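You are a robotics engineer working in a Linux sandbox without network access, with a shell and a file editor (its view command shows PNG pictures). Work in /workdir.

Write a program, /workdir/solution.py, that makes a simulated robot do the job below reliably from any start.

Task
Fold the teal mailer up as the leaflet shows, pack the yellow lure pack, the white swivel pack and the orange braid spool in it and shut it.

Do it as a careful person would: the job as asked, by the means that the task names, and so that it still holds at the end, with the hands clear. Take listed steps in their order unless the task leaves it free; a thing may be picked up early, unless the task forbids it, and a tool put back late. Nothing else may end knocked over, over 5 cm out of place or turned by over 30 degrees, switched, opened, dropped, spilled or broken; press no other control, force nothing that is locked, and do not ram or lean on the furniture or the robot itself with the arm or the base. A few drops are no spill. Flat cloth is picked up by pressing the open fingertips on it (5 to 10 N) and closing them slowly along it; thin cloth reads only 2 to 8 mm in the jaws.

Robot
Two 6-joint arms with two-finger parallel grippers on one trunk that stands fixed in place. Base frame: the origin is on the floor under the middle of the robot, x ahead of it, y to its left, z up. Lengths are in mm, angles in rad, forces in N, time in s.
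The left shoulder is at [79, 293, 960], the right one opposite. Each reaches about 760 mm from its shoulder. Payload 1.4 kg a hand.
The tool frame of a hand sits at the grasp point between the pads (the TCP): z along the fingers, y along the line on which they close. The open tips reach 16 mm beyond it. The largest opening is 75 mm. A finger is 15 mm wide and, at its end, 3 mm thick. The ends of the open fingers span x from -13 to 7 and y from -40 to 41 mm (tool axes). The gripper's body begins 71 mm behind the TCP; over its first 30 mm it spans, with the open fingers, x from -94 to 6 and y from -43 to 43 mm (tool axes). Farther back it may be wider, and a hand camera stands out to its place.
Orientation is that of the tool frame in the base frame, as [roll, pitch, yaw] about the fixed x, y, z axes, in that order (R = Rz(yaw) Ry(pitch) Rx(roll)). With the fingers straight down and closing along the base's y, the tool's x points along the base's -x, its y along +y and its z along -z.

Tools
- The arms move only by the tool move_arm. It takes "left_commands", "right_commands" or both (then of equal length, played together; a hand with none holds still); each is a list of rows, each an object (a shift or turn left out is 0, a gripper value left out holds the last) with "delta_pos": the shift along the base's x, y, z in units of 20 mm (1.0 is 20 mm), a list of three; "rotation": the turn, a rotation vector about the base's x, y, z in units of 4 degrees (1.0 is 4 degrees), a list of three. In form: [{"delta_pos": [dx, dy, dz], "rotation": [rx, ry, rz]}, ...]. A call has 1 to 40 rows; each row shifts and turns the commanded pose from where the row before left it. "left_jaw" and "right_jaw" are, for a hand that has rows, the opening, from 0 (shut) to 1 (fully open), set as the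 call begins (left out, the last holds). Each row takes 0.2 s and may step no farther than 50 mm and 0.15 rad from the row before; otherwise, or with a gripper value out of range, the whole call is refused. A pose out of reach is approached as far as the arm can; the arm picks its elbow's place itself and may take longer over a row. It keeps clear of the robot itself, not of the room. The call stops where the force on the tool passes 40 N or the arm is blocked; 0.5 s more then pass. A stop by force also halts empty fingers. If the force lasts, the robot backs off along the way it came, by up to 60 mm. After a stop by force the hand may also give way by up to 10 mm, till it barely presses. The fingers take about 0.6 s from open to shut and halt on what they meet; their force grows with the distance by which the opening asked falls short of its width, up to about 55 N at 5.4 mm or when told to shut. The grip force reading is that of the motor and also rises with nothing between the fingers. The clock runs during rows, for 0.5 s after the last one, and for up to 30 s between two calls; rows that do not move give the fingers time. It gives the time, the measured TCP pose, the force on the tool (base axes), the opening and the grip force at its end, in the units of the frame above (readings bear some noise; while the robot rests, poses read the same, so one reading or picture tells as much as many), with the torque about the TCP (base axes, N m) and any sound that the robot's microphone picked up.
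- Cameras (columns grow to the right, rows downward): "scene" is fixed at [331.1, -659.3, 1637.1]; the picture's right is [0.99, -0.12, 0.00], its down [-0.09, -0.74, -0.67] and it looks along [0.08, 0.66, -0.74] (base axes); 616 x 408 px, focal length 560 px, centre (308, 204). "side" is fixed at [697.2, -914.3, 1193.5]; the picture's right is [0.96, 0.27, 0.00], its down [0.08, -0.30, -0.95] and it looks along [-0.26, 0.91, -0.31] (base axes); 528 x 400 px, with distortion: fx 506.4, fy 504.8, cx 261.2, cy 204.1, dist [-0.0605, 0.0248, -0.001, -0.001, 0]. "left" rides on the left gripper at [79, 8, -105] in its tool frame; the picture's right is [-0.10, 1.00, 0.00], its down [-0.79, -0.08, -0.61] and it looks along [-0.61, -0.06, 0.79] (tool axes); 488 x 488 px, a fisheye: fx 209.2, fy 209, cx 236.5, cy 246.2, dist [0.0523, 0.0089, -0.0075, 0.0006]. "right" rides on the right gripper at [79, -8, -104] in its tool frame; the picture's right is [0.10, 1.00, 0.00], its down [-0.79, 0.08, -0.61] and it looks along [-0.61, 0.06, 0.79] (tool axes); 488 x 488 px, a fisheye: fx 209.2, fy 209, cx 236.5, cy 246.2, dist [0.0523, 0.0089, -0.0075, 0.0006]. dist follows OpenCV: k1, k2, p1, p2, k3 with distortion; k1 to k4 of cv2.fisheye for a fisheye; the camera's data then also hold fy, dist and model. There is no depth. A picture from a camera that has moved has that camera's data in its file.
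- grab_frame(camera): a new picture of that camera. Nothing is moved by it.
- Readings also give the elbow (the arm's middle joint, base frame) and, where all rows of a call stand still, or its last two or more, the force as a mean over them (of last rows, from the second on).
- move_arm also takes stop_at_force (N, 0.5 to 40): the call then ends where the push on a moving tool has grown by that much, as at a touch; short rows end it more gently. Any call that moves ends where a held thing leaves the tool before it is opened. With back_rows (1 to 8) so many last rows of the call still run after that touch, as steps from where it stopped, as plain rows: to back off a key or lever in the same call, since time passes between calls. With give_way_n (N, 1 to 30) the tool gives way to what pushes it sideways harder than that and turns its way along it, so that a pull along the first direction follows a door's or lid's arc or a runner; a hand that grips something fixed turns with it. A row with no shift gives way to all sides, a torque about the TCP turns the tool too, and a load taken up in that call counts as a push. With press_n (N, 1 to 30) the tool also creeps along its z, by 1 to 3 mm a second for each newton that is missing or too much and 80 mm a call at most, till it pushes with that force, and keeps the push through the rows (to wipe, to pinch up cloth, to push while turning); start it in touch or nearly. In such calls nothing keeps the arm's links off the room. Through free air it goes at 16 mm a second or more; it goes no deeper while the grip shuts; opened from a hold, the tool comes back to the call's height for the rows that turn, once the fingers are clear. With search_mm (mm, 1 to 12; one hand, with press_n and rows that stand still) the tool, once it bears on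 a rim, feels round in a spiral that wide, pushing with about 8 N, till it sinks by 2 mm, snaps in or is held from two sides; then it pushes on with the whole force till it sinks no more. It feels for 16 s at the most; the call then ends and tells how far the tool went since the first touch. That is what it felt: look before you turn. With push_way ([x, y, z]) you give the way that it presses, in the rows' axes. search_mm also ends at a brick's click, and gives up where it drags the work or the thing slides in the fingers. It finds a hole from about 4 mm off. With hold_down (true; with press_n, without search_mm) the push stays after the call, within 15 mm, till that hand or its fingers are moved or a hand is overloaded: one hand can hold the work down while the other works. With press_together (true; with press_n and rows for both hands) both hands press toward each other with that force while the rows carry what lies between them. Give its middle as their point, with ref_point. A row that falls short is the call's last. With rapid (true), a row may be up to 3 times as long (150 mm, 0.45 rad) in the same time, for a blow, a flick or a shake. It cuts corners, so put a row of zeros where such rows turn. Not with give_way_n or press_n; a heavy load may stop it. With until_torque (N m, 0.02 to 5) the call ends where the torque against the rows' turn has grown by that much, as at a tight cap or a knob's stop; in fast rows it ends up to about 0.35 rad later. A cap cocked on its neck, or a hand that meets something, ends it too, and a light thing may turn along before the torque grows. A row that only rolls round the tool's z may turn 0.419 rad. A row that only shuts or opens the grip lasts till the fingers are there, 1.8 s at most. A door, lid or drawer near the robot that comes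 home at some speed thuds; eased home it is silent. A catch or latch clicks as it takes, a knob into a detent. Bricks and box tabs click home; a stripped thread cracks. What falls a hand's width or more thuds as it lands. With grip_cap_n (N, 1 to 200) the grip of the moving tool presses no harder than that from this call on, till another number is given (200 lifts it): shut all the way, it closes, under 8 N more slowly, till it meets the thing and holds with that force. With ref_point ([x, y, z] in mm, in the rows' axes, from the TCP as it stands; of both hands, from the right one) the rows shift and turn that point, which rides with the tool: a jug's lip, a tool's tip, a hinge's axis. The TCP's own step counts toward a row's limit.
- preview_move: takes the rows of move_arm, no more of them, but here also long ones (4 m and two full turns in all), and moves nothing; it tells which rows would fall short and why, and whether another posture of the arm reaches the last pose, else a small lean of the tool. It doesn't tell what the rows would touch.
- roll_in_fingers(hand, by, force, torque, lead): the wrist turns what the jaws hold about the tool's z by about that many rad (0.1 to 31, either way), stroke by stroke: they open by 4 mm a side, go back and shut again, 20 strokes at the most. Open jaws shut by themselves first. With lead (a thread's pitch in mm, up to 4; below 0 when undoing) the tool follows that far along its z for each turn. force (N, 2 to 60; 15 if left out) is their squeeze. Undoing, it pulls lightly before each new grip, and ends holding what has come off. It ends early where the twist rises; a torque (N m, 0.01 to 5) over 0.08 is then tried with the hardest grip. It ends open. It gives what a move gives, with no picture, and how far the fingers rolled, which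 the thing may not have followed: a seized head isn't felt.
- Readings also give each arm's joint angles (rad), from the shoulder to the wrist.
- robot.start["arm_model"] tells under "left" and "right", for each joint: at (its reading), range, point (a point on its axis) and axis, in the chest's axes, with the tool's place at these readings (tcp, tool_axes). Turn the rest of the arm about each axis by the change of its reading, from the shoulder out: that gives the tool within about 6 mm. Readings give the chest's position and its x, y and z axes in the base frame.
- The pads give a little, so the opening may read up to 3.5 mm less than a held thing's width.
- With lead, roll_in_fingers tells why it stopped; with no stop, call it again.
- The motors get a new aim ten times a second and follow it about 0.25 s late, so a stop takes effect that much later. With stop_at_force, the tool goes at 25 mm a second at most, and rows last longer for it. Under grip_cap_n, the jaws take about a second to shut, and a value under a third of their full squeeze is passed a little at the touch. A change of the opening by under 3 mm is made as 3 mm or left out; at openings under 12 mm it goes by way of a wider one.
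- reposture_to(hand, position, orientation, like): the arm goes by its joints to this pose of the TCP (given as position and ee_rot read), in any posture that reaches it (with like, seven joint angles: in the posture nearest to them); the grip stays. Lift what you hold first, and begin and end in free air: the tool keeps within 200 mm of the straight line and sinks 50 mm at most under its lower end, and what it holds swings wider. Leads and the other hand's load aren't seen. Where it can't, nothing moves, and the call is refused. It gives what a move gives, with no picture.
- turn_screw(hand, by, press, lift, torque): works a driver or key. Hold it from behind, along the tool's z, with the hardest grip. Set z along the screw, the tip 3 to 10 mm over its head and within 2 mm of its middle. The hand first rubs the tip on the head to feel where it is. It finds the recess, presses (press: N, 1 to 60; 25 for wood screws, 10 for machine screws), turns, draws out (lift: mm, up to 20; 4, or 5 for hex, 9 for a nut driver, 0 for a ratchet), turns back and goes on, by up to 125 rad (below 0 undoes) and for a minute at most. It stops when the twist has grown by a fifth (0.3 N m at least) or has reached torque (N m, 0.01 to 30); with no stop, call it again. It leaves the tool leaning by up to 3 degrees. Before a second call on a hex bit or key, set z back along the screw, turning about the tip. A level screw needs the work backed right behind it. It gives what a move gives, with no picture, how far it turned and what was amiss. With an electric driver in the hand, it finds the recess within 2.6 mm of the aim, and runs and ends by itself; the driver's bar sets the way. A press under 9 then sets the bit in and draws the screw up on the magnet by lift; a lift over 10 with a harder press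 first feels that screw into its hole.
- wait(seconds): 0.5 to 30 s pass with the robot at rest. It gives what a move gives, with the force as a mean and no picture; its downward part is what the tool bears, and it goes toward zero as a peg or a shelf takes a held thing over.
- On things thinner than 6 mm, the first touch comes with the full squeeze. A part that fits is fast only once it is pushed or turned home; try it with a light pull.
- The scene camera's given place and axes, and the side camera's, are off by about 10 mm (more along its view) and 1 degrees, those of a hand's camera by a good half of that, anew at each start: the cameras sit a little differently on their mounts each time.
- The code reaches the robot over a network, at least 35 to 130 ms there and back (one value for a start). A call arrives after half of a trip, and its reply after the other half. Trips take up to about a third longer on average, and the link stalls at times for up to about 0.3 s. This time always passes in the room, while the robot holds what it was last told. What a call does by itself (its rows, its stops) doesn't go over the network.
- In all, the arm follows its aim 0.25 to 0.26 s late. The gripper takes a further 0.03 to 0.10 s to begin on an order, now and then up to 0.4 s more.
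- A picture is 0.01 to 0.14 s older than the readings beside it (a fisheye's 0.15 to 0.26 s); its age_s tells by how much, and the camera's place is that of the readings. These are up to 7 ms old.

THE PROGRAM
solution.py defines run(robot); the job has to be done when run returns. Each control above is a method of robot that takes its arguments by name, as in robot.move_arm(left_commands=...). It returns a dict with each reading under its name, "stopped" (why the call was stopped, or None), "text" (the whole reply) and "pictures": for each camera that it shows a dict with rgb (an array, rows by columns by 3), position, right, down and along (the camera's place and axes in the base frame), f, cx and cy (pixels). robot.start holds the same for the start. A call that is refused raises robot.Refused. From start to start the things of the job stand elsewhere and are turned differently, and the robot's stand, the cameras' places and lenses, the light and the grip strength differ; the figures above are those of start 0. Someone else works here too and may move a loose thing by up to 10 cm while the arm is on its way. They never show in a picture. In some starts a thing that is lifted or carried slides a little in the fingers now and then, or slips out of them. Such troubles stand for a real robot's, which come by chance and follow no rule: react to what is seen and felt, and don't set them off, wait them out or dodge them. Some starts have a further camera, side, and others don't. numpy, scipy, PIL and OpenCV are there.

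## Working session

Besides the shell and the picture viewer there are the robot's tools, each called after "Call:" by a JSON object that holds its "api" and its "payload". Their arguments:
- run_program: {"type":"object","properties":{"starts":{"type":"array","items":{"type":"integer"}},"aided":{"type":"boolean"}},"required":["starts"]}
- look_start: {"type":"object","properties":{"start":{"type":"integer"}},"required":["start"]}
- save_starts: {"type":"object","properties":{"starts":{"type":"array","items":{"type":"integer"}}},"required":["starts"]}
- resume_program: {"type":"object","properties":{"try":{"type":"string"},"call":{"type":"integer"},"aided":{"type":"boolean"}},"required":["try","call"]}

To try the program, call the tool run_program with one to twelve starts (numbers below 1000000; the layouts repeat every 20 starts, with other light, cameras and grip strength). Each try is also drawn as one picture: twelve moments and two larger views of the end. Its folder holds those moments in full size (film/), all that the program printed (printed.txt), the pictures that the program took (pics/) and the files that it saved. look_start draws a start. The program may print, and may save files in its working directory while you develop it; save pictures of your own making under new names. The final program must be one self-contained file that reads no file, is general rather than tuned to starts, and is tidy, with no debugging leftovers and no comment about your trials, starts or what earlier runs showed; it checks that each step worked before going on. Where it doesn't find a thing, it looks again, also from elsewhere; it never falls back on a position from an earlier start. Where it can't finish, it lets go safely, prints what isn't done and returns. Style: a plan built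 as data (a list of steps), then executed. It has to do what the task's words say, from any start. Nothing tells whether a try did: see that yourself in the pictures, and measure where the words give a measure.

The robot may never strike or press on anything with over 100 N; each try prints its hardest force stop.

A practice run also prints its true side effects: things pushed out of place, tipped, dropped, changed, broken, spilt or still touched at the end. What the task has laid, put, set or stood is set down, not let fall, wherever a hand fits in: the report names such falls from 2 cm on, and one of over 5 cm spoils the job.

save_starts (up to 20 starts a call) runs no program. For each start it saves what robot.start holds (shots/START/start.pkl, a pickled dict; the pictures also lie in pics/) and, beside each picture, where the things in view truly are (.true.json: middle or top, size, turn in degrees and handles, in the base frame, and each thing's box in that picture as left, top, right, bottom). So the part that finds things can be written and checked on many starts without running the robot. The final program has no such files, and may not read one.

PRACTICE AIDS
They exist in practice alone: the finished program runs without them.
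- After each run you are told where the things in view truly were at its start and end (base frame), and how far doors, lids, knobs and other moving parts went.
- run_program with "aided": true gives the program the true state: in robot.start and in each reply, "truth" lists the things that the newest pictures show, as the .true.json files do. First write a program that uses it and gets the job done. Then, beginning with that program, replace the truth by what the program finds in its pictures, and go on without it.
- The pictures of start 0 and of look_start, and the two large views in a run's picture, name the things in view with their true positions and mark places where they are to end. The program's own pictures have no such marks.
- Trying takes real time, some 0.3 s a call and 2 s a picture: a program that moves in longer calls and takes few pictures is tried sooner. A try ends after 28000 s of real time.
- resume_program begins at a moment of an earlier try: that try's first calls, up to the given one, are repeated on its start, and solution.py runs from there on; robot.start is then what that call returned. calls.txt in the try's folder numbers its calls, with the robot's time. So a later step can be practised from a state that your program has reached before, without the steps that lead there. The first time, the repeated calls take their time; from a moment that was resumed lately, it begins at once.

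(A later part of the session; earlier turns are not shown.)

```bash
cd /workdir; ls; ls src dev; wc -l src/*.py dev/*.py; ls runs | tail -5
```

```text
dev
pics
runs
shots
solution.py
src
start0
tmp
dev:
__pycache__
base.py
cam.py
clear.py
devlib.py
kin.py
mont.py
shape.py
views.py

src:
__pycache__
a_geom.py
b_arm.py
c_blank.py
c_shape.py
d_calib.py
e_a_things.py
e_job.py
g_moves.py
h_steps.py
i_pack.py
j_shut.py
k_plan.py
   167 src/a_geom.py
   350 src/b_arm.py
   154 src/c_blank.py
   156 src/c_shape.py
   115 src/d_calib.py
    77 src/e_a_things.py
   192 src/e_job.py
    67 src/g_moves.py
   375 src/h_steps.py
   179 src/i_pack.py
   172 src/j_shut.py
    73 src/k_plan.py
    31 dev/base.py
    27 dev/cam.py
    36 dev/clear.py
   120 dev/devlib.py
    33 dev/kin.py
    19 dev/mont.py
    78 dev/shape.py
    28 dev/views.py
  2449 total
063_start17
063_start3
063_start5
064_start17
064_start5
```

```bash
cd /workdir/src; cat a_geom.py b_arm.py
```

```text
import re
from collections import namedtuple
from functools import partial

import cv2
import numpy as np
from scipy.ndimage import map_coordinates
from scipy.optimize import least_squares
from scipy.sparse.csgraph import dijkstra
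from scipy.spatial.distance import cdist
from scipy.spatial.transform import Rotation
from scipy.stats import qmc

HANDS = ("left", "right")
SIGN = {"left": 1, "right": -1}
OTHER = {"left": "right", "right": "left"}
X, Y, Z = np.eye(3)


class Trouble(Exception):
    """Something is not as a step needs it."""


# ---------------------------------------------------------------- geometry

def unit(v):
    v = np.asarray(v, float)
    return v / np.linalg.norm(v)


def skew(v):
    return np.array([[0, -v[2], v[1]], [v[2], 0, -v[0]], [-v[1], v[0], 0]], float)


def rotation(vector):
    angle = np.linalg.norm(vector)
    if angle < 1e-12:
        return np.eye(3)
    k = skew(vector) / angle
    return np.eye(3) + np.sin(angle) * k + (1 - np.cos(angle)) * k @ k


def turn(axis, degrees):
    return rotation(np.asarray(axis, float) * np.radians(degrees))


def rotvec(matrix):
    return Rotation.from_matrix(matrix).as_rotvec()


def pose(axes=None, place=(0, 0, 0)):
    t = np.eye(4)
    if axes is not None:
        t[:3, :3] = axes
    t[:3, 3] = place
    return t


def small_pose(six):
    return pose(rotation(six[3:]), six[:3])


def inverse(t):
    return pose(t[:3, :3].T, -t[:3, :3].T @ t[:3, 3])


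def apply(t, points):
    return np.asarray(points, float) @ t[:3, :3].T + t[:3, 3]


def about(point, axes):
    """The motion that turns by these axes about a point."""
    point = np.asarray(point, float)
    return pose(axes, point - axes @ point)


def gap(a, b):
    """Shift and turn from pose a to pose b, in the base's axes."""
    return np.r_[b[:3, 3] - a[:3, 3], rotvec(b[:3, :3] @ a[:3, :3].T)]


def between(a, b, share):
    step = gap(a, b) * share
    return pose(rotation(step[3:]) @ a[:3, :3], a[:3, 3] + step[:3])


def aim(along, camera_side):
    """Tool axes with the fingers along one way and the camera toward another."""
    z = unit(along)
    x = unit(np.asarray(camera_side, float) - z * np.dot(camera_side, z))
    return np.c_[x, np.cross(z, x), z]


def heading(degrees):
    return turn(Z, degrees)[:, 0]


def yaw_of(t):
    return np.degrees(np.arctan2(t[1, 0], t[0, 0]))


def wrap(degrees):
    return (degrees + 180) % 360 - 180


# ---------------------------------------------------------------- pictures

class View:
    """A hand camera's picture with its fisheye lens and the place that it was taken from."""

    def __init__(self, data):
        self.rgb = np.asarray(data["rgb"])
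        self.focal = np.array([data["f"], data["fy"]])
        self.centre = np.array([data["cx"], data["cy"]]) - 0.5
        self.dist = np.asarray(data["dist"], float)
        u, _, v = np.linalg.svd(np.c_[data["right"], data["down"], data["along"]])
        self.pose = pose(u @ v, data["position"])
        self.tip = self.joints = None
        colour = self.rgb.astype(np.float32)
        red, green, blue = cv2.split(colour)
        self.tealness = (green + blue - 2 * red) / (red + green + blue + 30)
        self.teal_level = green + blue - red
        self.teal = np.clip((self.tealness - 0.08) / 0.27, 0, 1)
        self.free = self.inside(np.dstack(np.indices(self.rgb.shape[:2])[::-1]))

    def pixels(self, points):
        """Pixels of points given in the camera's own frame."""
        x, y, z = np.moveaxis(np.asarray(points, float), -1, 0)
        k = self.dist
        r = np.hypot(x, y) + 1e-9
        t = np.minimum(np.arctan2(r, z), 1.75)
        s = t * (1 + t**2 * (k[0] + t**2 * (k[1] + t**2 * (k[2] + t**2 * k[3])))) / r
        return np.stack([x * s, y * s], -1) * self.focal + self.centre

    def project(self, points, camera=None):
        return self.pixels(apply(inverse(self.pose if camera is None else camera), points))

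    def inside(self, px, margin=3):
        h, w = self.rgb.shape[:2]
        ok = (px >= margin).all(-1) & (px[..., 0] < w - 1 - margin) & (px[..., 1] < h - 1 - margin)
        return ok & (np.linalg.norm(px - self.centre, axis=-1) < 1.16 * self.focal[0] - margin)

    def clear(self, px):
        """Whether pixels lie in the picture and are not hidden by the robot."""
        px = np.clip(np.round(px), 0, len(self.free) - 1).astype(int)
        return self.free[px[..., 1], px[..., 0]]

    def hide(self, centres, radii):
        """Note the pixels that these balls cover."""
        local = apply(inverse(self.pose), centres)
        far = np.linalg.norm(local, axis=1)
        covered = np.zeros(self.free.shape, np.uint8)
        for i in np.nonzero((far > radii + 30) & (local[:, 2] > 0))[0]:
            size = 1.1 * self.focal[0] * np.arcsin(radii[i] / far[i]) + 4
            cv2.circle(covered, np.round(self.pixels(local[i])).astype(int), int(size), 1, -1)
        self.free &= covered == 0

    def from_above(self, image, low, high, height, cell):
        """The image laid onto a level plane, and where that plane is in view."""
        xs, ys = (np.arange(a, b, cell) for a, b in zip(low, high))
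        grid = np.dstack([*np.meshgrid(xs, ys), np.full((len(ys), len(xs)), height)])
        px = self.project(grid).astype(np.float32)
        return cv2.remap(image, px[..., 0], px[..., 1], cv2.INTER_LINEAR), self.inside(px)


def sample(image, px):
    return map_coordinates(image, [px[..., 1], px[..., 0]], order=1, mode="nearest")
from a_geom import *
# ---------------------------------------------------------------- arms

JOINTS = [0, 1, 3, 4, 5, 6]
TIP = np.array([0.0, 0.0, 15.3])        # middle of the fingers' end, tool frame
OPENING = 75.0
STIFFNESS = np.array([80, 80, 80, 10, 10, 10.0])        # N m / rad
FRICTION = np.array([6, 2, 12, 11, 13, 13.5]) * 1e-3    # rad that a joint trails its aim
FRICTION_PER_LOAD = np.array([0, 2.0, 0, 0, 0, 0]) * 1e-3
SAG = np.array([0, 0.7, 0.7, 3.7, 1.7, 0]) * 1e-3       # rad / N m, beyond the motors
HANG = np.array([0, 0, 0, 2.9, 2.0, 0]) * 1e-3          # rad of play that the load takes up
SLACK = np.array([2.7, 1.1, 0.2, 0.4, 1.5, 1.2]) * 1e-3  # rad of play that motion takes up
LINK_MASSES = (1.5, 1.0, 0.45, 0.4, 0.7)
# Slices of a finger: z and least x in the tip's frame, and its thickness there.
FINGER = ((0, -5.5, 2.5), (-12, -17, 5), (-25, -30, 8), (-40, -44, 13), (-55, -64, 19), (-70, -105, 25), (-86, -105, 25))
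BALLS = np.array([*((x, y, -96, 12) for x in (-84, -58, -32, -6) for y in (-33, 0, 33)),
                  *((-44, 0, z, 32) for z in (-125, -150, -182)),
                  *((x, 0, -132, 12) for x in (10, 30, 50)), (86, 0, -129, 27)], float)
PLATFORM = np.eye(4), (-150, -400, 800), (150, 400, 890)
TABLE = 740.0                           # nominal height of the table top
TABLE_TOP = np.eye(4), (200, -900, 0), (1200, 900, TABLE)
LEAFLET = np.eye(4), (635, -400, 0), (1200, 900, 1010)


PARK = {"left": pose(aim(-Z, -X), (290, 430, 930)), "right": pose(aim(-Z, -X), (290, -330, 930))}
HUBS = [pose(turn(-Y, 35) @ aim(-Z, -X), (340, y, 990)) for y in (-120, 60, 240)]


class Arm:
    """Kinematics of one arm: as its motors read, and as it truly stands."""

    def __init__(self, name, start):
        model = start["arm_model"][name]
        chest = np.array(start["chest position"])
        self.name = name
        self.home = np.array(model["at"])[JOINTS]
        self.limits = np.array(model["range"])[JOINTS]
        self.points = np.array(model["point"])[JOINTS] + chest
        self.axes = np.array([unit(model["axis"][j]) for j in JOINTS])
        self.skews = [skew(a) for a in self.axes]
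        u, _, v = np.linalg.svd(np.array(model["tool_axes"]).T)
        self.tool = pose(u @ v, model["tcp"] + chest)
        self.lens = inverse(self.tool) @ View(start["pictures"][name]).pose
        self.offsets = np.zeros(6)
        self.mount = np.eye(4)
        self.stand = np.eye(4)
        self.read(start)
        self.wanted = self.q.copy()
        self.lean = np.zeros(6)
        self.trim = np.zeros(6)
        self.bend = np.zeros(6)
        self.burden = np.zeros((0, 4))      # balls that make up what the hand carries
        self.commanded = self.chain(self.home)[0]

    def read(self, reply):
        self.q = np.array(reply[self.name + "_joint angles"])[JOINTS]
        self.width = reply[self.name + "_gripper_width"]
        self.force = np.array(reply[self.name + "_ft_force"])
        read = Rotation.from_euler("xyz", reply[self.name + "_ee_rot"]).as_matrix()
        self.reading = pose(read, reply[self.name + "_position"])

    def chain(self, q):
        """The tool's pose and the joints' points and axes at these angles."""
        r, t = np.eye(3), np.zeros(3)
        points, axes = np.empty((6, 3)), np.empty((6, 3))
        for j, (k, angle) in enumerate(zip(self.skews, q - self.home)):
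            points[j], axes[j] = r @ self.points[j] + t, r @ self.axes[j]
            r = r @ (np.eye(3) + np.sin(angle) * k + (1 - np.cos(angle)) * k @ k)
            t = points[j] - r @ self.points[j]
        return pose(r, t) @ self.tool, points, axes

    def load(self, q):
        """Torque of the arm's own weight on each joint."""
        tool, p, axes = self.chain(q)
        centres = [(p[1] + p[2]) / 2, (p[2] + p[3]) / 2, (p[3] + p[4]) / 2, p[5],
                   apply(tool, [-44, 0, -95])]
        torque, moment, mass = np.zeros(6), np.zeros(3), 0.0
        for j in range(5, 0, -1):
            moment = moment + LINK_MASSES[j - 1] * centres[j - 1]
            mass += LINK_MASSES[j - 1]
            lever = (moment - mass * p[j]) * 9.81e-3
            torque[j] = axes[j, 1] * lever[0] - axes[j, 0] * lever[1]
        return torque

    def droop(self, q, lean=0.0):
        load = self.load(q)
        return SAG * load + HANG * np.tanh(load / 0.1) - SLACK * lean

    def tip(self, q=None):
        """True pose of the fingers' end."""
        angles = self.q + self.droop(self.q, self.lean) - self.bend if q is None else q + self.droop(q)
        return self.stand @ self.chain(angles + self.offsets)[0] @ pose(place=TIP)

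    def camera(self, tip):
        return tip @ pose(place=-TIP) @ self.lens @ self.mount

    def balls(self, q, width):
        """Centres and radii of balls that make up the hand and the arm."""
        tool, points, axes = self.chain(q + self.offsets)
        tip = tool @ pose(place=TIP)
        fingers = [(x, side * (width + thick) / 2, z, thick / 2) for z, least, thick in FINGER
                   for x in np.linspace(least + thick / 2, 6 - thick / 2, 2 - int(z / 20)) for side in (1, -1)]
        hand = np.vstack([self.burden, fingers, BALLS])
        wrist = apply(tip, (-44, 0, -182))
        motor = wrist + 58 * axes[4] * np.sign((points[4] - wrist) @ axes[4])
        links = np.vstack([np.linspace(a, b, n) for a, b, n in (
            (wrist, motor, 3), (points[4], points[3], 3), (points[3], points[2], 9))])
        return (apply(self.stand, np.vstack([apply(tip, hand[:, :3]), links])),
                np.r_[hand[:, 3], np.full(len(links), 36.0)])

    def jacobian(self, q):
        tool, points, axes = self.chain(q)
        tip = tool @ pose(place=TIP)
        return tip, np.vstack([np.cross(axes, tip[:3, 3] - points).T, axes.T])

    def solve(self, target, seed=None, margin=0.05):
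        """Motor angles that truly put the fingers' end at the target, or None."""
        scale = np.array([200, 200, 200, 1, 1, 1.0])
        low, high = (self.limits + self.offsets[:, None] + [margin, -margin]).T
        low[2] = max(low[2], 0.4)
        q = (self.wanted if seed is None else seed) + self.offsets
        target = inverse(self.stand) @ target
        for _ in range(40):
            tip, jac = self.jacobian(q)
            error, jac = gap(tip, target) / scale, jac / scale[:, None]
            if np.abs(error).max() < 2e-4:
                return q - self.offsets - self.droop(q - self.offsets)
            step = jac.T @ np.linalg.solve(jac @ jac.T + 1e-4 * np.eye(6), error)
            q, before = np.clip(q + step * min(1, 0.5 / np.abs(step).max()), low, high), q
            if np.abs(q - before).max() < 1e-5:
                break
        return None

    def seed(self, target):
        """A plain elbow-up posture toward the target."""
        dx, dy = target[:2, 3] - self.points[0, :2]
        bearing = np.arctan2(dy, dx) * self.axes[0, 2]
        return np.array([bearing, 0.7, 1.4, 0.9, 1.57, 0.0])

    def reach(self, target, margin=0.05):
        for seed in (self.seed(target), self.wanted):
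            q = self.solve(target, seed, margin)
            if q is not None:
                return q
        return None

    def order(self, q, push):
        """The pose to command so that the joints come to q and the tip pushes so."""
        self.lean = np.clip(self.lean + (q - self.wanted) / 1.5e-3, -1, 1)
        self.trim = self.trim * np.exp(-np.abs(q - self.wanted) / 0.15)
        self.wanted = q
        drag = FRICTION + FRICTION_PER_LOAD * np.abs(self.load(q))
        torque = self.jacobian(q)[1][:3].T @ push / 1e3
        self.bend = SAG * torque
        aim_at = q + drag * self.lean + self.trim + torque / STIFFNESS + self.bend
        return self.chain(np.clip(aim_at, *(self.limits + [0.01, -0.01]).T))[0]


class Rig:
    """Both arms and the cameras, in terms of where the fingers' ends truly are."""

    def __init__(self, robot):
        self.robot = robot
        self.arms = {h: Arm(h, robot.start) for h in HANDS}
        self.push = {h: np.zeros(3) for h in HANDS}
        self.heard = ""
        self.blocks = []

    def update(self, reply):
        self.heard += str(reply.get("heard") or "")
        for arm in self.arms.values():
            arm.read(reply)

    def wait(self, seconds):
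        self.update(self.robot.wait(seconds=seconds))

    def aim(self, hand):
        """The pose that the fingers' end is meant to have."""
        return self.arms[hand].tip(self.arms[hand].wanted)

    def look(self, hand):
        """A picture from a hand, once the arm has come to rest."""
        self.wait(0.7)
        view, arm = View(self.robot.grab_frame(camera=hand)["pictures"][hand]), self.arms[hand]
        view.tip, view.joints = arm.tip(), arm.q + arm.droop(arm.q, arm.lean)
        view.pose = arm.camera(view.tip)
        for arm in self.arms.values():
            view.hide(*(part[len(arm.burden):] for part in arm.balls(arm.q, arm.width)))
        return view

    def play(self, paths, jaws=None, **options):
        """Send one row for each joint waypoint."""
        count = max(len(p) for p in paths.values())
        paths = {h: list(p) + [p[-1]] * (count - len(p)) for h, p in paths.items()}
        steps, waypoint_of_row = {h: [] for h in paths}, []
        for i in range(count):
            goals = {h: self.arms[h].order(p[i], self.push[h]) for h, p in paths.items()}
            gaps = {h: gap(self.arms[h].commanded, goals[h]) for h in paths}
            parts = max(int(max(np.linalg.norm(g[:3]) / 48, np.linalg.norm(g[3:]) / 0.145)) + 1
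                        for g in gaps.values())
            waypoint_of_row += [i] * parts
            for h in paths:
                steps[h] += [gaps[h] / parts] * parts
                self.arms[h].commanded = goals[h]
        for first in range(0, len(waypoint_of_row), 40):
            call = dict(options)
            for h in paths:
                call[h + "_commands"] = [
                    {"delta_pos": (s[:3] / 20).tolist(), "rotation": (s[3:] / np.radians(4)).tolist()}
                    for s in steps[h][first:first + 40]]
            for h, width in (jaws or {}).items():
                call[h + "_jaw"] = float(np.clip(width / OPENING, 0, 1))
            reply = self.robot.move_arm(**call)
            self.update(reply)
            stop = reply["stopped"]
            if not stop and "out of reach" not in reply["text"]:
                continue
            for h in HANDS if stop else paths:
                self.arms[h].commanded = self.arms[h].reading
            for h in HANDS:
                if stop and h not in paths:
                    self.hold(h, rows=2)
            row = re.search(r"row (\d+)", stop or "")
            if row and "left the tool" in stop and not any(len(self.arms[h].burden) for h in paths):
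                done = waypoint_of_row[min(first + int(row[1]), len(waypoint_of_row)) - 1]
                return self.play({h: p[done:] for h, p in paths.items()}, **options)
            for h in paths:
                arm = self.arms[h]
                arm.wanted, arm.lean = arm.q.copy(), np.zeros(6)
                arm.bend, self.push[h] = np.zeros(6), np.zeros(3)
            raise Trouble(f"the arm was stopped: {stop or 'out of reach'}")

    def line(self, hand, targets, step=8.0, swing=0.06):
        """Joint waypoints along straight lines through the targets."""
        arm = self.arms[hand]
        q, path = arm.wanted, []
        here = arm.tip(q)
        for target in targets:
            g = gap(here, target)
            count = int(max(np.linalg.norm(g[:3]) / step, np.linalg.norm(g[3:]) / swing)) + 1
            for i in range(1, count + 1):
                q = arm.solve(between(here, target, i / count), q, 0.02)
                if q is None:
                    raise Trouble(f"the {hand} hand cannot reach {target[:3, 3].round()}")
                path.append(q)
            here = target
        return path

    def slide(self, hand, *targets, step=8.0, swing=0.06, jaw=None, **options):
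        jaws = None if jaw is None else {hand: jaw}
        self.play({hand: self.line(hand, targets, step, swing)}, jaws, **options)

    def swing(self, hand, start, end, step=35.0):
        """Joint waypoints on a straight line in joint space."""
        arm = self.arms[hand]
        far = np.linalg.norm(gap(arm.tip(start), arm.tip(end))[:3])
        count = int(max(far / step, np.linalg.norm(end - start) * 3.4 / step * 2.5)) + 2
        return list(np.linspace(start, end, count + 1)[1:])

    def clearance(self, hand, postures, width, blocks=None):
        """For each posture, how far the arm stays from the other arm and from some or all known things."""
        other = self.arms[OTHER[hand]]
        balls = [self.arms[hand].balls(q, width) for q in postures]
        centres, radii = np.array([c for c, _ in balls]), balls[0][1]
        theirs, their_radii = other.balls(other.q, other.width)
        nearest = (cdist(centres.reshape(-1, 3), theirs) - their_radii).min(1).reshape(len(balls), -1)
        for frame, low, high in (PLATFORM, LEAFLET, *([TABLE_TOP, *self.blocks] if blocks is None else blocks)):
            local = apply(inverse(frame), centres)
            nearest = np.minimum(nearest, np.linalg.norm(local - np.clip(local, low, high), axis=-1))
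        return (nearest - radii).min(1)

    def route(self, hand, goal, width):
        """The shortest way to a posture, over a few turning points, that keeps clear of things."""
        arm = self.arms[hand]
        ends = [arm.wanted, goal]
        tips = [arm.tip(q) for q in ends]
        room = self.clearance(hand, ends, width)
        stops = list(ends)

        def cost(a, b):
            path = self.swing(hand, a, b, 12)
            places = np.array([arm.chain(q)[0][:3, 3] for q in [*ends, *path]])
            needed = np.minimum((room + 0.2 * cdist(places[2:], places[:2])).min(1) - 2, 20)
            return len(path) + 200 * np.maximum(needed - self.clearance(hand, path, width), 0).max()

        if cost(*ends) > len(self.swing(hand, *ends, 12)):
            for q, tip in zip(ends, tips):
                out = SIGN[hand] * Y
                for shift in (-60 * tip[:3, 2], 70 * Z, 140 * Z, 50 * Z - 90 * X, 50 * Z + 100 * out):
                    stops.append(arm.solve(pose(place=shift) @ tip, q))
            stops += [arm.reach(p) for p in (PARK[hand], *HUBS)]
            stops = [q for q in stops if q is not None]
        costs = np.zeros((len(stops), len(stops)))
        for i, j in zip(*np.triu_indices(len(stops), 1)):
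            costs[i, j] = cost(stops[i], stops[j])
        before = dijkstra(costs, directed=False, indices=1, return_predecessors=True)[1]
        path, here = [], 0
        while here != 1:
            path += self.swing(hand, stops[here], stops[before[here]])
            here = before[here]
        return path

    def travel(self, hand, goal, jaw=None):
        """Move through free air, by the joints."""
        arm = self.arms[hand]
        q = arm.reach(goal) if goal.ndim == 2 else goal
        if q is None:
            raise Trouble(f"the {hand} hand cannot reach {goal[:3, 3].round()}")
        if np.abs(q - arm.wanted).max() < 1e-3 and (jaw is None or abs(jaw - arm.width) < 3):
            return
        path = self.route(hand, q, arm.width if jaw is None else jaw)
        self.play({hand: path}, None if jaw is None else {hand: jaw})

    def hold(self, *hands, rows=1, jaws=None, **options):
        self.play({h: [self.arms[h].wanted] * rows for h in hands}, jaws, **options)

    def miss(self, hand):
        """How far the fingers' end is from where it is wanted."""
        arm = self.arms[hand]
        return gap(arm.tip(arm.wanted + arm.bend), arm.tip(arm.q))[:3]

    def settle(self, hand, within=0.8, tries=5, most=0.012):
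        """Nudge the joints, by so many rad at most, until they stand where they are wanted."""
        arm = self.arms[hand]
        for _ in range(tries):
            error = arm.wanted + arm.bend - arm.q
            if np.linalg.norm(self.miss(hand)) < within and np.abs(error).max() < 0.01:
                break
            lever = np.linalg.norm(arm.jacobian(arm.q)[1][:3], axis=0)
            off = np.abs(error) * lever > within / 2
            behind = off & (error * arm.lean > 0.5 * np.abs(error))
            arm.trim = np.clip(arm.trim + np.where(behind, error, 0), -most, most)
            past = off & ~behind
            arm.trim = np.where(past, 0.5 * arm.trim, arm.trim)
            arm.lean = np.where(past, 0.85 * np.sign(error), arm.lean)
            self.hold(hand)
        return self.miss(hand)

    def insist(self, hand, way, most, within=0.7, tries=8):
        """Push harder along a way, up to a force, until the fingers' end is as far as wanted."""
        arm = self.arms[hand]
        levers = arm.jacobian(arm.q)[1][:3].T @ way
        stiffness = 1e3 / (levers**2 / STIFFNESS).sum()
        for _ in range(tries):
            short, spare = -self.miss(hand) @ way, most - self.push[hand] @ way
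            if short < within or spare < 0.05:
                break
            self.push[hand] = self.push[hand] + way * min(stiffness * short + 0.15, spare)
            self.hold(hand)
        return -self.miss(hand) @ way
```

```bash
cd /workdir/src; cat c_shape.py c_blank.py d_calib.py
```

```text
from b_arm import *
# ---------------------------------------------------------------- fitting shapes to pictures

Slab = namedtuple("Slab", "outline parent hinge axis heights", defaults=(None, None, None, (-1.45, 1.45)))
Fit = namedtuple("Fit", "pose angles share count")


class Shape:
    """Convex slabs of one colour, hinged to each other; cut sides may be of another colour."""

    def __init__(self, slabs, cut_sides, spacing, bleed):
        self.slabs, self.names = slabs, list(slabs)
        self.bleed = bleed          # pixels by which the coloured area looks too small
        most = max(len(s.outline) for s in slabs.values()) + 2
        self.planes = np.tile([0, 0, 1, 1e5], (len(slabs), most, 1))
        self.coloured = np.ones((len(slabs), most), bool)
        self.moves = np.eye(len(slabs), dtype=bool)        # [slab, hinge]: the hinge moves the slab
        points, ways, owners = [], [], []
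        for k, slab in enumerate(slabs.values()):
            if slab.parent:
                self.moves[k] |= self.moves[self.names.index(slab.parent)]
            corners = np.array(slab.outline, float)
            self.planes[k, :2] = (0, 0, -1, -slab.heights[0]), (0, 0, 1, slab.heights[1])
            for i, (a, b) in enumerate(zip(corners, np.roll(corners, -1, 0)), 2):
                along = unit(b - a)
                out = along[::-1] * [1, -1]
                out *= np.sign(out @ (a - corners.mean(0)))
                self.planes[k, i] = *out, 0, out @ a
                self.coloured[k, i] = not cut_sides or any(
                    cv2.pointPolygonTest(np.float32(s.outline), tuple((a + b + out) / 2), False) > 0
                    for s in slabs.values())
                count = max(round(np.linalg.norm(b - a) / spacing), 1)
                for p in a + (b - a) * (np.arange(count)[:, None] + 0.5) / count:
                    points += [(*p, z) for z in slab.heights]
                    ways += [(*along, 0)] * 2
                    owners += [k] * 2
        self.points, self.ways, self.owners = np.array(points), np.array(ways), np.array(owners)

    def frames(self, angles):
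        """Where each slab lies in the shape's frame, given the hinges' angles in degrees."""
        frames = {}
        for name, slab in self.slabs.items():
            frames[name] = np.eye(4) if slab.parent is None else frames[slab.parent] @ about(
                (*slab.hinge, 0), turn(slab.axis, angles.get(name, 0.0)))
        return frames

    def blocks(self, place, angles):
        """The slabs as blocks: frame, least and greatest corner."""
        return [(place @ frame, (*np.min(s.outline, 0), s.heights[0]), (*np.max(s.outline, 0), s.heights[1]))
                for s, frame in zip(self.slabs.values(), self.frames(angles).values())]

    def cast(self, frames, rays):
        """For rays from the frames' origin: how far they get, and whether they meet the colour."""
        normals = np.einsum("kij,kmj->mki", frames[:, :3, :3], self.planes[..., :3])
        offsets = np.float32(self.planes[..., 3].T + (normals * frames[:, :3, 3]).sum(-1))[..., None]
        slopes = np.float32(normals) @ np.float32(rays.T) + np.float32(1e-9)
        enter = np.where(slopes < 0, offsets / slopes, -np.inf)
        near, far = enter.max(0), np.where(slopes > 0, offsets / slopes, np.inf).min(0)
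        near[(near > far) | (near < 0)] = np.inf
        first, each = near.argmin(0), np.arange(len(rays))
        return near[first, each], np.isfinite(near[first, each]) & self.coloured[first, enter[:, first, each].argmax(0)]

    def borders(self, view, place, angles, among=None):
        """Edge points where the colour ends as seen in the view: their numbers and outward ways."""
        frames = inverse(view.pose) @ place @ np.array(list(self.frames(angles).values()))
        index = np.nonzero(np.ones(len(self.owners)) if among is None else among[self.owners])[0]
        points = self.placed(frames, index)
        across = np.cross(points, np.einsum("nij,nj->ni", frames[self.owners[index], :3, :3], self.ways[index]))
        across *= (np.linalg.norm(points, axis=1) / (np.linalg.norm(across, axis=1) + 1e-9) / view.focal[0])[:, None]
        keep = np.nonzero(view.clear(view.pixels(points)))[0]
        (a, here), (b, there) = (self.cast(frames, points[keep] + s * across[keep]) for s in (-0.2, 0.2))
        across[keep[there]] *= -1
        keep = keep[(here != there) & (np.minimum(a, b) > 0.985)]
        here, there = (self.cast(frames, points[keep] + s * across[keep])[1] for s in (-1.3, 1.3))
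        keep = keep[here & ~there]
        return index[keep], across[keep]

    def placed(self, frames, index):
        own = frames[self.owners[index]]
        return np.einsum("nij,nj->ni", own[:, :3, :3], self.points[index]) + own[:, :3, 3]

    def drops(self, view, image, place, angles, reach, among=None):
        """For each border point: how the colour drops along a short line across the border."""
        index, outward = self.borders(view, place, angles, among)
        points = self.placed(inverse(view.pose) @ place @ np.array(list(self.frames(angles).values())), index)
        px = view.pixels(points)
        normal = view.pixels(points + outward) - px
        normal = (normal / np.linalg.norm(normal, axis=1, keepdims=True))[:, None]
        shifts = np.linspace(-reach, reach, 2 * int(min(2 * reach, max(reach, 8))) + 1)
        line = px[:, None] + normal * shifts[:, None]
        drop = (sample(image, line - 1.2 * normal) - sample(image, line + 1.2 * normal)) * view.clear(line)
        return index, px, normal[:, 0], shifts, drop

    def support(self, view, image, place, angles, reach, among=None):
        """How many border points the picture bears out, less those that it does not."""
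        *_, shifts, drop = self.drops(view, image, place, angles, reach, among)
        found = np.clip(drop / 0.5, 0, 1) * (1 - 0.4 * (shifts / reach) ** 2)
        return (found.max(1) - 0.4).sum()

    def fit(self, view, image, place, angles, spread, slack, reaches=(12, 6, 3, 2), among=None):
        """Move the shape, by about `spread` (mm and rad, own axes), and its hinges, by about
        `slack` (degrees), onto the borders that the picture shows."""
        prior = np.r_[spread, list(slack.values())]
        x = np.zeros(len(prior))

        def state(x):
            return place @ small_pose(x[:6]), {**angles, **{n: angles[n] + d for n, d in zip(slack, x[6:])}}

        def pixels(x, index):
            here, turned = state(x)
            return view.pixels(self.placed(inverse(view.pose) @ here @ np.array(list(self.frames(turned).values())), index))

        for reach in reaches:
            index, px, normal, shifts, drop = self.drops(view, image, *state(x), reach, among)
            if (drop.max(1, initial=0) > 0.25).sum() < 6:
                return Fit(place, angles, 0.0, 0)
            best = (np.minimum(drop, 0.6) * (1 - 0.5 * np.abs(shifts) / reach) + 0.1 * drop).argmax(1)
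            peak = np.maximum(drop - 0.5 * drop[np.arange(len(best)), best][:, None], 0)
            peak *= np.abs(shifts - shifts[best][:, None]) < 2.6
            ok = drop[np.arange(len(best)), best] > 0.25
            index, normal = index[ok], normal[ok]
            misses = (peak[ok] * shifts).sum(1) / peak[ok].sum(1) + self.bleed
            slopes = np.array([((pixels(x + 1e-3 * e * prior, index) - px[ok]) * normal).sum(1) / 1e-3
                               for e in np.eye(len(x))]).T
            step, scale = np.zeros(len(x)), max(0.7, reach / 5)
            for widen in (4, 3, 2, 1.5, 1, 1, 1):
                weights = 1 / (1 + ((misses - slopes @ step) / (scale * widen)) ** 2) ** 1.5 / (2.5 * scale) ** 2
                known = (slopes.T * weights) @ slopes + np.eye(len(x))
                step = np.linalg.solve(known, slopes.T @ (weights * misses) - x / prior)
            x = x + step * prior
        good = (np.abs(misses - slopes @ step) < 1.5).sum()
        return Fit(*state(x), good / len(ok), good)

    def scan(self, view, image, place, angles, names, choices):
        """The support for each angle that some hinges, turning alike, might have."""
        among = self.moves[:, self.names.index(names[0])]
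        return np.array([self.support(view, image, place, {**angles, **dict.fromkeys(names, a)}, 3, among)
                         for a in choices])

    def search(self, view, image, place, angles, far, cell, turns, among=None):
        """Places on the table, the best first, where the shape's borders match the picture."""
        index, outward = self.borders(view, place, angles, among)
        points = self.placed(inverse(view.pose) @ place @ np.array(list(self.frames(angles).values())), index)
        outward *= 0.8 * cell / np.linalg.norm(outward, axis=1, keepdims=True)
        pairs = apply(view.pose, [points - outward, points + outward])[:, ::1 + len(index) // 150]
        steps = np.arange(-far, far + 1, cell)
        shifts = np.array([(x, y, 0) for x in steps for y in steps])
        found = []
        for yaw in turns:
            turned = about(place[:3, 3], turn(Z, yaw))
            px = view.project(apply(turned, pairs) + shifts[:, None, None])
            inner, outer = np.moveaxis(sample(image, px), 1, 0)
            scores = ((inner * (1.3 - outer) - 0.3) * view.clear(px).all(1)).sum(1)
            scores -= 0.1 * np.linalg.norm(shifts, axis=1) / cell
            found += [(scores[i], pose(place=shifts[i]) @ turned @ place) for i in np.argsort(-scores)[:2]]
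        return [place for _, place in sorted(found, key=lambda f: -f[0])]
from c_shape import *
# ---------------------------------------------------------------- the mailer
# Mailer frame: origin in the middle of the floor panel, at the card's mid-plane;
# u toward the lid, v to the left, z up. Outlines are those of the flat blank.

CARD = 2.9
FRONT, SIDE, WALL = 54.0, 93.2, 58.0
EAR, WING = 89.8, 82.0
LID_START, LID_END = 112.0, 216.0


def mirrored(half):
    return half + [(u, -v) for u, v in half[::-1]]


def make_panels():
    panels = {
        "floor": Slab(mirrored([(-FRONT, SIDE), (FRONT, SIDE)])),
        "front": Slab(mirrored([(-LID_START, EAR), (-FRONT, EAR)]), "floor", (-FRONT, 0), Y),
        "back": Slab(mirrored([(FRONT, EAR), (LID_START, EAR)]), "floor", (FRONT, 0), -Y),
        "lid": Slab(mirrored([(LID_START, WING), (LID_END, WING)]), "back", (LID_START, 0), -Y),
        "tuck": Slab(mirrored([(LID_END, 77), (252, 77), (263, 72), (267.5, 61)]), "lid", (LID_END, 0), -Y),
    }
    ear = [(57, EAR), (57.5, 137), (60, 140), (94.5, 140), (108, 116), (109.5, EAR)]
    sides = {
        "front ear": ("front", EAR, [(-u, v) for u, v in ear]),
        "back ear": ("back", EAR, ear),
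        "outer": ("floor", SIDE, [(-55.3, SIDE), (-55.3, 151.3), (55.3, 151.3), (55.3, SIDE)]),
        "rim": ("outer", 151.3, [(-51, 151.3), (-50.8, 158), (50.8, 158), (51, 151.3)]),
        "inner": ("rim", 158, [(-50.8, 158), (-48.7, 214.5), (48.7, 214.5), (50.8, 158)]),
        "wing": ("lid", WING, [(114, WING), (115, 90), (119, 99), (126, 108), (134, 116),
                               (145, 123.7), (158, 130.7), (192, 130.7), (208.7, WING)]),
    }
    for side, sign in SIGN.items():
        for name, (parent, v, outline) in sides.items():
            parent = f"{side} {parent}" if parent in sides else parent
            panels[f"{side} {name}"] = Slab([(a, sign * b) for a, b in outline], parent, (0, sign * v), sign * X)
    return panels


PANELS = make_panels()
MAILER = Shape(PANELS, cut_sides=True, spacing=5.0, bleed=0.35)


def station(x, y, yaw=0.0):
    return pose(turn(Z, yaw), (x, y, TABLE + CARD / 2))


def blank_mask(cell, size, yaw=0.0):
    """The flat blank as a square image about its origin."""
    mask = np.zeros((size, size), np.uint8)
    for outline, *_ in PANELS.values():
        corners = np.array(outline) @ turn(Z, yaw)[:2, :2].T / cell + size // 2
        cv2.fillPoly(mask, [np.round(corners * 16).astype(np.int32)], 1, shift=4)
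    return mask


def blank_edges():
    """Points along the flat blank's outline and their outward normals."""
    mask = blank_mask(0.5, 1200)
    points, normals = [], []
    for outline, *_ in PANELS.values():
        corners = np.array(outline, float)
        for a, b in zip(corners, np.roll(corners, -1, 0)):
            length = np.linalg.norm(b - a)
            along = (b - a) / length
            for p in a + np.arange(3, length - 2, 4)[:, None] * along:
                for n in (along[::-1] * [1, -1], along[::-1] * [-1, 1]):
                    col, row = np.round((p + np.arange(2, 10)[:, None] * n) / 0.5 + 600).astype(int).T
                    on_tab = abs(p[1]) > 210 and 17 < abs(p[0]) < 41
                    on_notch = p[0] < -110 and abs(p[1]) < 13
                    if not (mask[row, col].any() or on_tab or on_notch):
                        points.append([*p, CARD / 2])
                        normals.append([*n, 0])
    return np.array(points), np.array(normals)


BLANK_POINTS, BLANK_NORMALS = blank_edges()
TABLE_AREA = (100, -350), (800, 600)


def find_blank(view):
    """Rough pose of the flat blank and the share of it that was seen."""
    cell, size = 5.0, 113
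    low, high = np.subtract(TABLE_AREA[0], 280), np.add(TABLE_AREA[1], 280)
    teal, seen = view.from_above(view.tealness, low, high, TABLE + CARD, cell)
    votes = np.where(teal > 0.22, 1.0, np.where(teal < -0.12, -1.0, 0.0)).astype(np.float32) * seen
    best = (0.0, None)
    for yaw in range(-180, 180, 4):
        mask = blank_mask(cell, size, yaw)
        kernel = 2.0 * mask - cv2.dilate(mask, np.ones((7, 7), np.uint8))
        scores = cv2.matchTemplate(votes, kernel.astype(np.float32), cv2.TM_CCORR)
        _, score, _, at = cv2.minMaxLoc(scores)
        if score / mask.sum() > best[0]:
            place = low + (np.array(at) + size // 2) * cell
            best = score / mask.sum(), pose(turn(Z, yaw), [*place, TABLE + CARD / 2])
    return best[1], best[0]


def edge_normals(view, camera, points, outward):
    """Pixels of outline points, and the outline's outward direction there."""
    px = view.project(points, camera)
    along = view.project(points + np.cross(Z, outward), camera) - px
    normal = along[:, ::-1] * [1, -1] / (np.linalg.norm(along, axis=1, keepdims=True) + 1e-9)
    sign = np.sign(((view.project(points + outward, camera) - px) * normal).sum(1))
    return px, normal * sign[:, None]


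def fit_blank(view, camera, reaches=(24, 12, 6, 3, 2)):
    """The camera's pose in the flat blank's frame, from the outline; None if it is not found."""
    for reach in reaches:
        px, normal = edge_normals(view, camera, BLANK_POINTS, BLANK_NORMALS)
        shifts = np.arange(-reach, reach + 0.01, 0.25 if reach < 5 else 1.0)
        line = px[:, None] + normal[:, None] * shifts[:, None]
        out = normal[:, None]
        rise = sample(view.teal_level, line - out) - sample(view.teal_level, line + out)
        rise *= (sample(view.tealness, line - 2 * out) > 0.15) & view.inside(line)
        rise *= sample(view.tealness, line + 2.5 * out) < -0.08
        ok = rise.max(1) > 25
        if ok.sum() < 90:
            return None
        peak = np.maximum(rise[ok] - 0.7 * rise[ok].max(1, keepdims=True), 0)
        peak *= np.abs(shifts - shifts[rise[ok].argmax(1)][:, None]) < 2
        found = px[ok] + normal[ok] * ((peak * shifts).sum(1) / peak.sum(1))[:, None]

        def misses(x):
            moved = view.project(BLANK_POINTS[ok], camera @ small_pose(x))
            return ((moved - found) * normal[ok]).sum(1)

        fit = least_squares(misses, np.zeros(6), loss="cauchy", f_scale=max(0.4, reach / 6),
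                            x_scale=[1, 1, 1, 0.01, 0.01, 0.01])
        camera = camera @ small_pose(fit.x)
    good = np.abs(fit.fun) < 0.8
    return camera if good.sum() > 90 and good.mean() > 0.75 else None


def finger_tips(views):
    """Pixels of the two open fingertips, from pictures with changing backgrounds."""
    stack = np.array([v.rgb for v in views], np.float32)
    colour = stack.max(-1) - stack.min(-1)
    ground = np.sort(colour + 0.5 * stack.mean(-1), axis=0)[len(views) // 2:].mean(0)
    tips = []
    for guess in views[0].project(apply(views[0].tip, TIP_MARKS)):
        x0, y0 = np.round(guess).astype(int) - [22, 22]
        patch = cv2.resize(ground[y0:y0 + 56, x0:x0 + 45], None, fx=4, fy=4, interpolation=cv2.INTER_CUBIC)
        dark = patch < (np.percentile(patch, 3) + np.percentile(patch, 60)) / 2
        count, labels, stats, _ = cv2.connectedComponentsWithStats(dark.astype(np.uint8))
        rows, cols = np.nonzero(labels == 1 + stats[1:, cv2.CC_STAT_AREA].argmax())
        end = rows < rows.min() + 12
        tips.append((np.array([cols[end].mean(), rows[end].mean()]) - 1.5) / 4 + [x0, y0])
    return np.array(tips)


TIP_MARKS = np.array([[6.5, -38.5, -3.6], [6.5, 38.5, -3.6]])
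from c_blank import *
# ---------------------------------------------------------------- calibration

OVERVIEWS = [pose(aim(-Z, -X), p) for p in ((390, 150, 900), (350, 0, 900), (350, 300, 900))]
SURVEY_PICTURES = 16
# How far joint zeros, the camera's mount and the arm's stand are apt to be off.
ARM_SPREAD = np.array([0.01] * 3 + [0.03, 0.03, 0.08] + [7] * 3 + [0.008] * 3 + [4] * 3 + [0.01] * 3)
POSE_NOISE = np.array([0.5] * 3 + [0.0018] * 3)
HAND_CORNERS = np.array([[0, 40, 0], [0, -40, 0], [-110, 60, -80], [-110, -60, -80], [95, 0, -120]])


def survey_postures(arm, blank, view):
    """Postures over the blank that see it well and together pin down every unknown."""
    low, high = np.array([[-50, -130, 80, -50, -45, -100], [130, 150, 130, 15, 45, 100]], float)
    if arm.name == "right":
        low[1], high[1] = -200, 40
    found = []
    for *shift, outward, sideways, roll in low + (high - low) * qmc.Halton(6, scramble=False).random(300):
        place = blank[:3, 3] + shift
        dx, dy = place[:2] - arm.points[0, :2]
        target = pose(turn(Z, np.degrees(np.arctan2(dy, dx))) @ turn(Y, outward) @ turn(X, sideways)
                      @ turn(Z, roll) @ aim(-Z, -X), place)
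        px = view.project(apply(blank, BLANK_POINTS), arm.camera(target))
        corners = apply(target, HAND_CORNERS)
        if ((view.inside(px) & (px[:, 1] < 270)).mean() < 0.6 or corners[:, 2].min() < TABLE + 55
                or corners[:, 0].min() < 210 or corners[:, 0].max() > 610):
            continue
        q = arm.solve(target, arm.seed(target), 0.15)
        if q is not None and q[2] < 2.2:
            tip, jac = arm.jacobian(q)
            rigid = np.block([[np.eye(3), -skew(tip[:3, 3] - arm.points[0])], [np.zeros((3, 3)), np.eye(3)]])
            rows = np.hstack([jac, np.kron(np.eye(2), tip[:3, :3]), rigid]) * ARM_SPREAD / POSE_NOISE[:, None]
            found.append((q, rows.T @ rows))
    known, chosen = np.eye(len(ARM_SPREAD)), []
    for _ in range(min(SURVEY_PICTURES, len(found))):
        q, gain = found.pop(int(np.argmax([np.linalg.slogdet(known + g)[1] for _, g in found])))
        known += gain
        chosen.append(q)
    tour = [arm.wanted]
    while chosen:
        tour.append(chosen.pop(int(np.argmin([np.linalg.norm(q - tour[-1]) for q in chosen]))))
    return tour[1:]


def survey(rig, hand, blank):
    """Pictures of the flat blank from postures that exercise every joint."""
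    arm, views = rig.arms[hand], []
    for q in survey_postures(arm, blank, rig.look(hand)):
        path = rig.swing(hand, arm.wanted, q)
        if min(apply(arm.tip(w), HAND_CORNERS)[:, 2].min() for w in path) > TABLE + 45:
            rig.play({hand: path}, {hand: OPENING})
            views.append(rig.look(hand))
    rig.travel(hand, PARK[hand])
    return views


def sight_blank(view):
    rough, share = find_blank(view)
    return fit_blank(view, inverse(rough) @ view.pose) if share > 0.3 else None


def solve_calibration(rig, views, blank):
    """Learn the arms' unknowns; returns the blank's pose and each picture's miss in mm."""
    sights = {h: [(v, sight_blank(v)) for v in views[h]] for h in HANDS}
    sights = {h: [(v.joints, camera) for v, camera in s if camera is not None] for h, s in sights.items()}
    if min(len(s) for s in sights.values()) < 8:
        return blank, None
    tips = {h: finger_tips(views[h]) for h in HANDS}

    def pose_misses(hand, x, frame):
        arm = rig.arms[hand]
        arm.offsets, arm.mount = x[:6], small_pose(x[6:12])
        arm.stand = pose(place=x[12:15]) @ about(arm.points[0], rotation(x[15:]))
        back = inverse(arm.camera(np.eye(4)))
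        return np.array([gap(arm.stand @ arm.chain(q + arm.offsets)[0] @ pose(place=TIP), frame @ camera @ back)
                         for q, camera in sights[hand]])

    def unpack(x):
        frame = pose(place=[x[36], x[37], 0]) @ blank @ pose(turn(Z, x[38]))
        return frame, {h: pose_misses(h, x[18 * i:18 * i + 18], frame) for i, h in enumerate(HANDS)}

    def misses(scaled):
        found = unpack(scaled * spread)[1]
        parts = [scaled]
        for h, arm in rig.arms.items():
            parts.append((found[h] / POSE_NOISE * weights[h][:, None]).ravel())
            parts.append((views[h][0].project(TIP_MARKS, arm.camera(np.eye(4))) - tips[h]).ravel() / 0.3)
        return np.concatenate(parts)

    spread = np.r_[ARM_SPREAD, ARM_SPREAD, 50, 50, 10]
    scaled = np.zeros(len(spread))
    weights = {h: np.ones(len(sights[h])) for h in HANDS}
    for _ in range(6):
        now = misses(scaled)
        slopes = np.array([(misses(scaled + 1e-4 * e) - now) / 1e-4 for e in np.eye(len(scaled))])
        scaled = scaled - np.linalg.lstsq(slopes.T, now, rcond=None)[0]
        frame, found = unpack(scaled * spread)
        weights = {h: 1 / np.sqrt(1 + ((f / POSE_NOISE) ** 2).mean(1) / 6) for h, f in found.items()}
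    return frame, {h: np.linalg.norm(f[:, :3], axis=1) for h, f in found.items()}


def calibrate(rig):
    """Find the blank and use it as a target to learn how arms and cameras truly stand."""
    rig.travel("right", PARK["right"], OPENING)
    for overview in OVERVIEWS * 2:
        rig.travel("left", overview, OPENING)
        blank, share = find_blank(rig.look("left"))
        if share < 0.5:
            continue
        views = {h: survey(rig, h, blank) for h in HANDS}
        blank, errors = solve_calibration(rig, views, blank)
        print(blank[:3, 3].round(1), round(yaw_of(blank), 2), errors and {h: (len(e), float(e.mean().round(2)), float(e.max().round(2))) for h, e in errors.items()})
        if errors and all(np.sort(e)[-2] < 3.0 for e in errors.values()):
            return blank
    raise Trouble("the flat mailer was not found")
```

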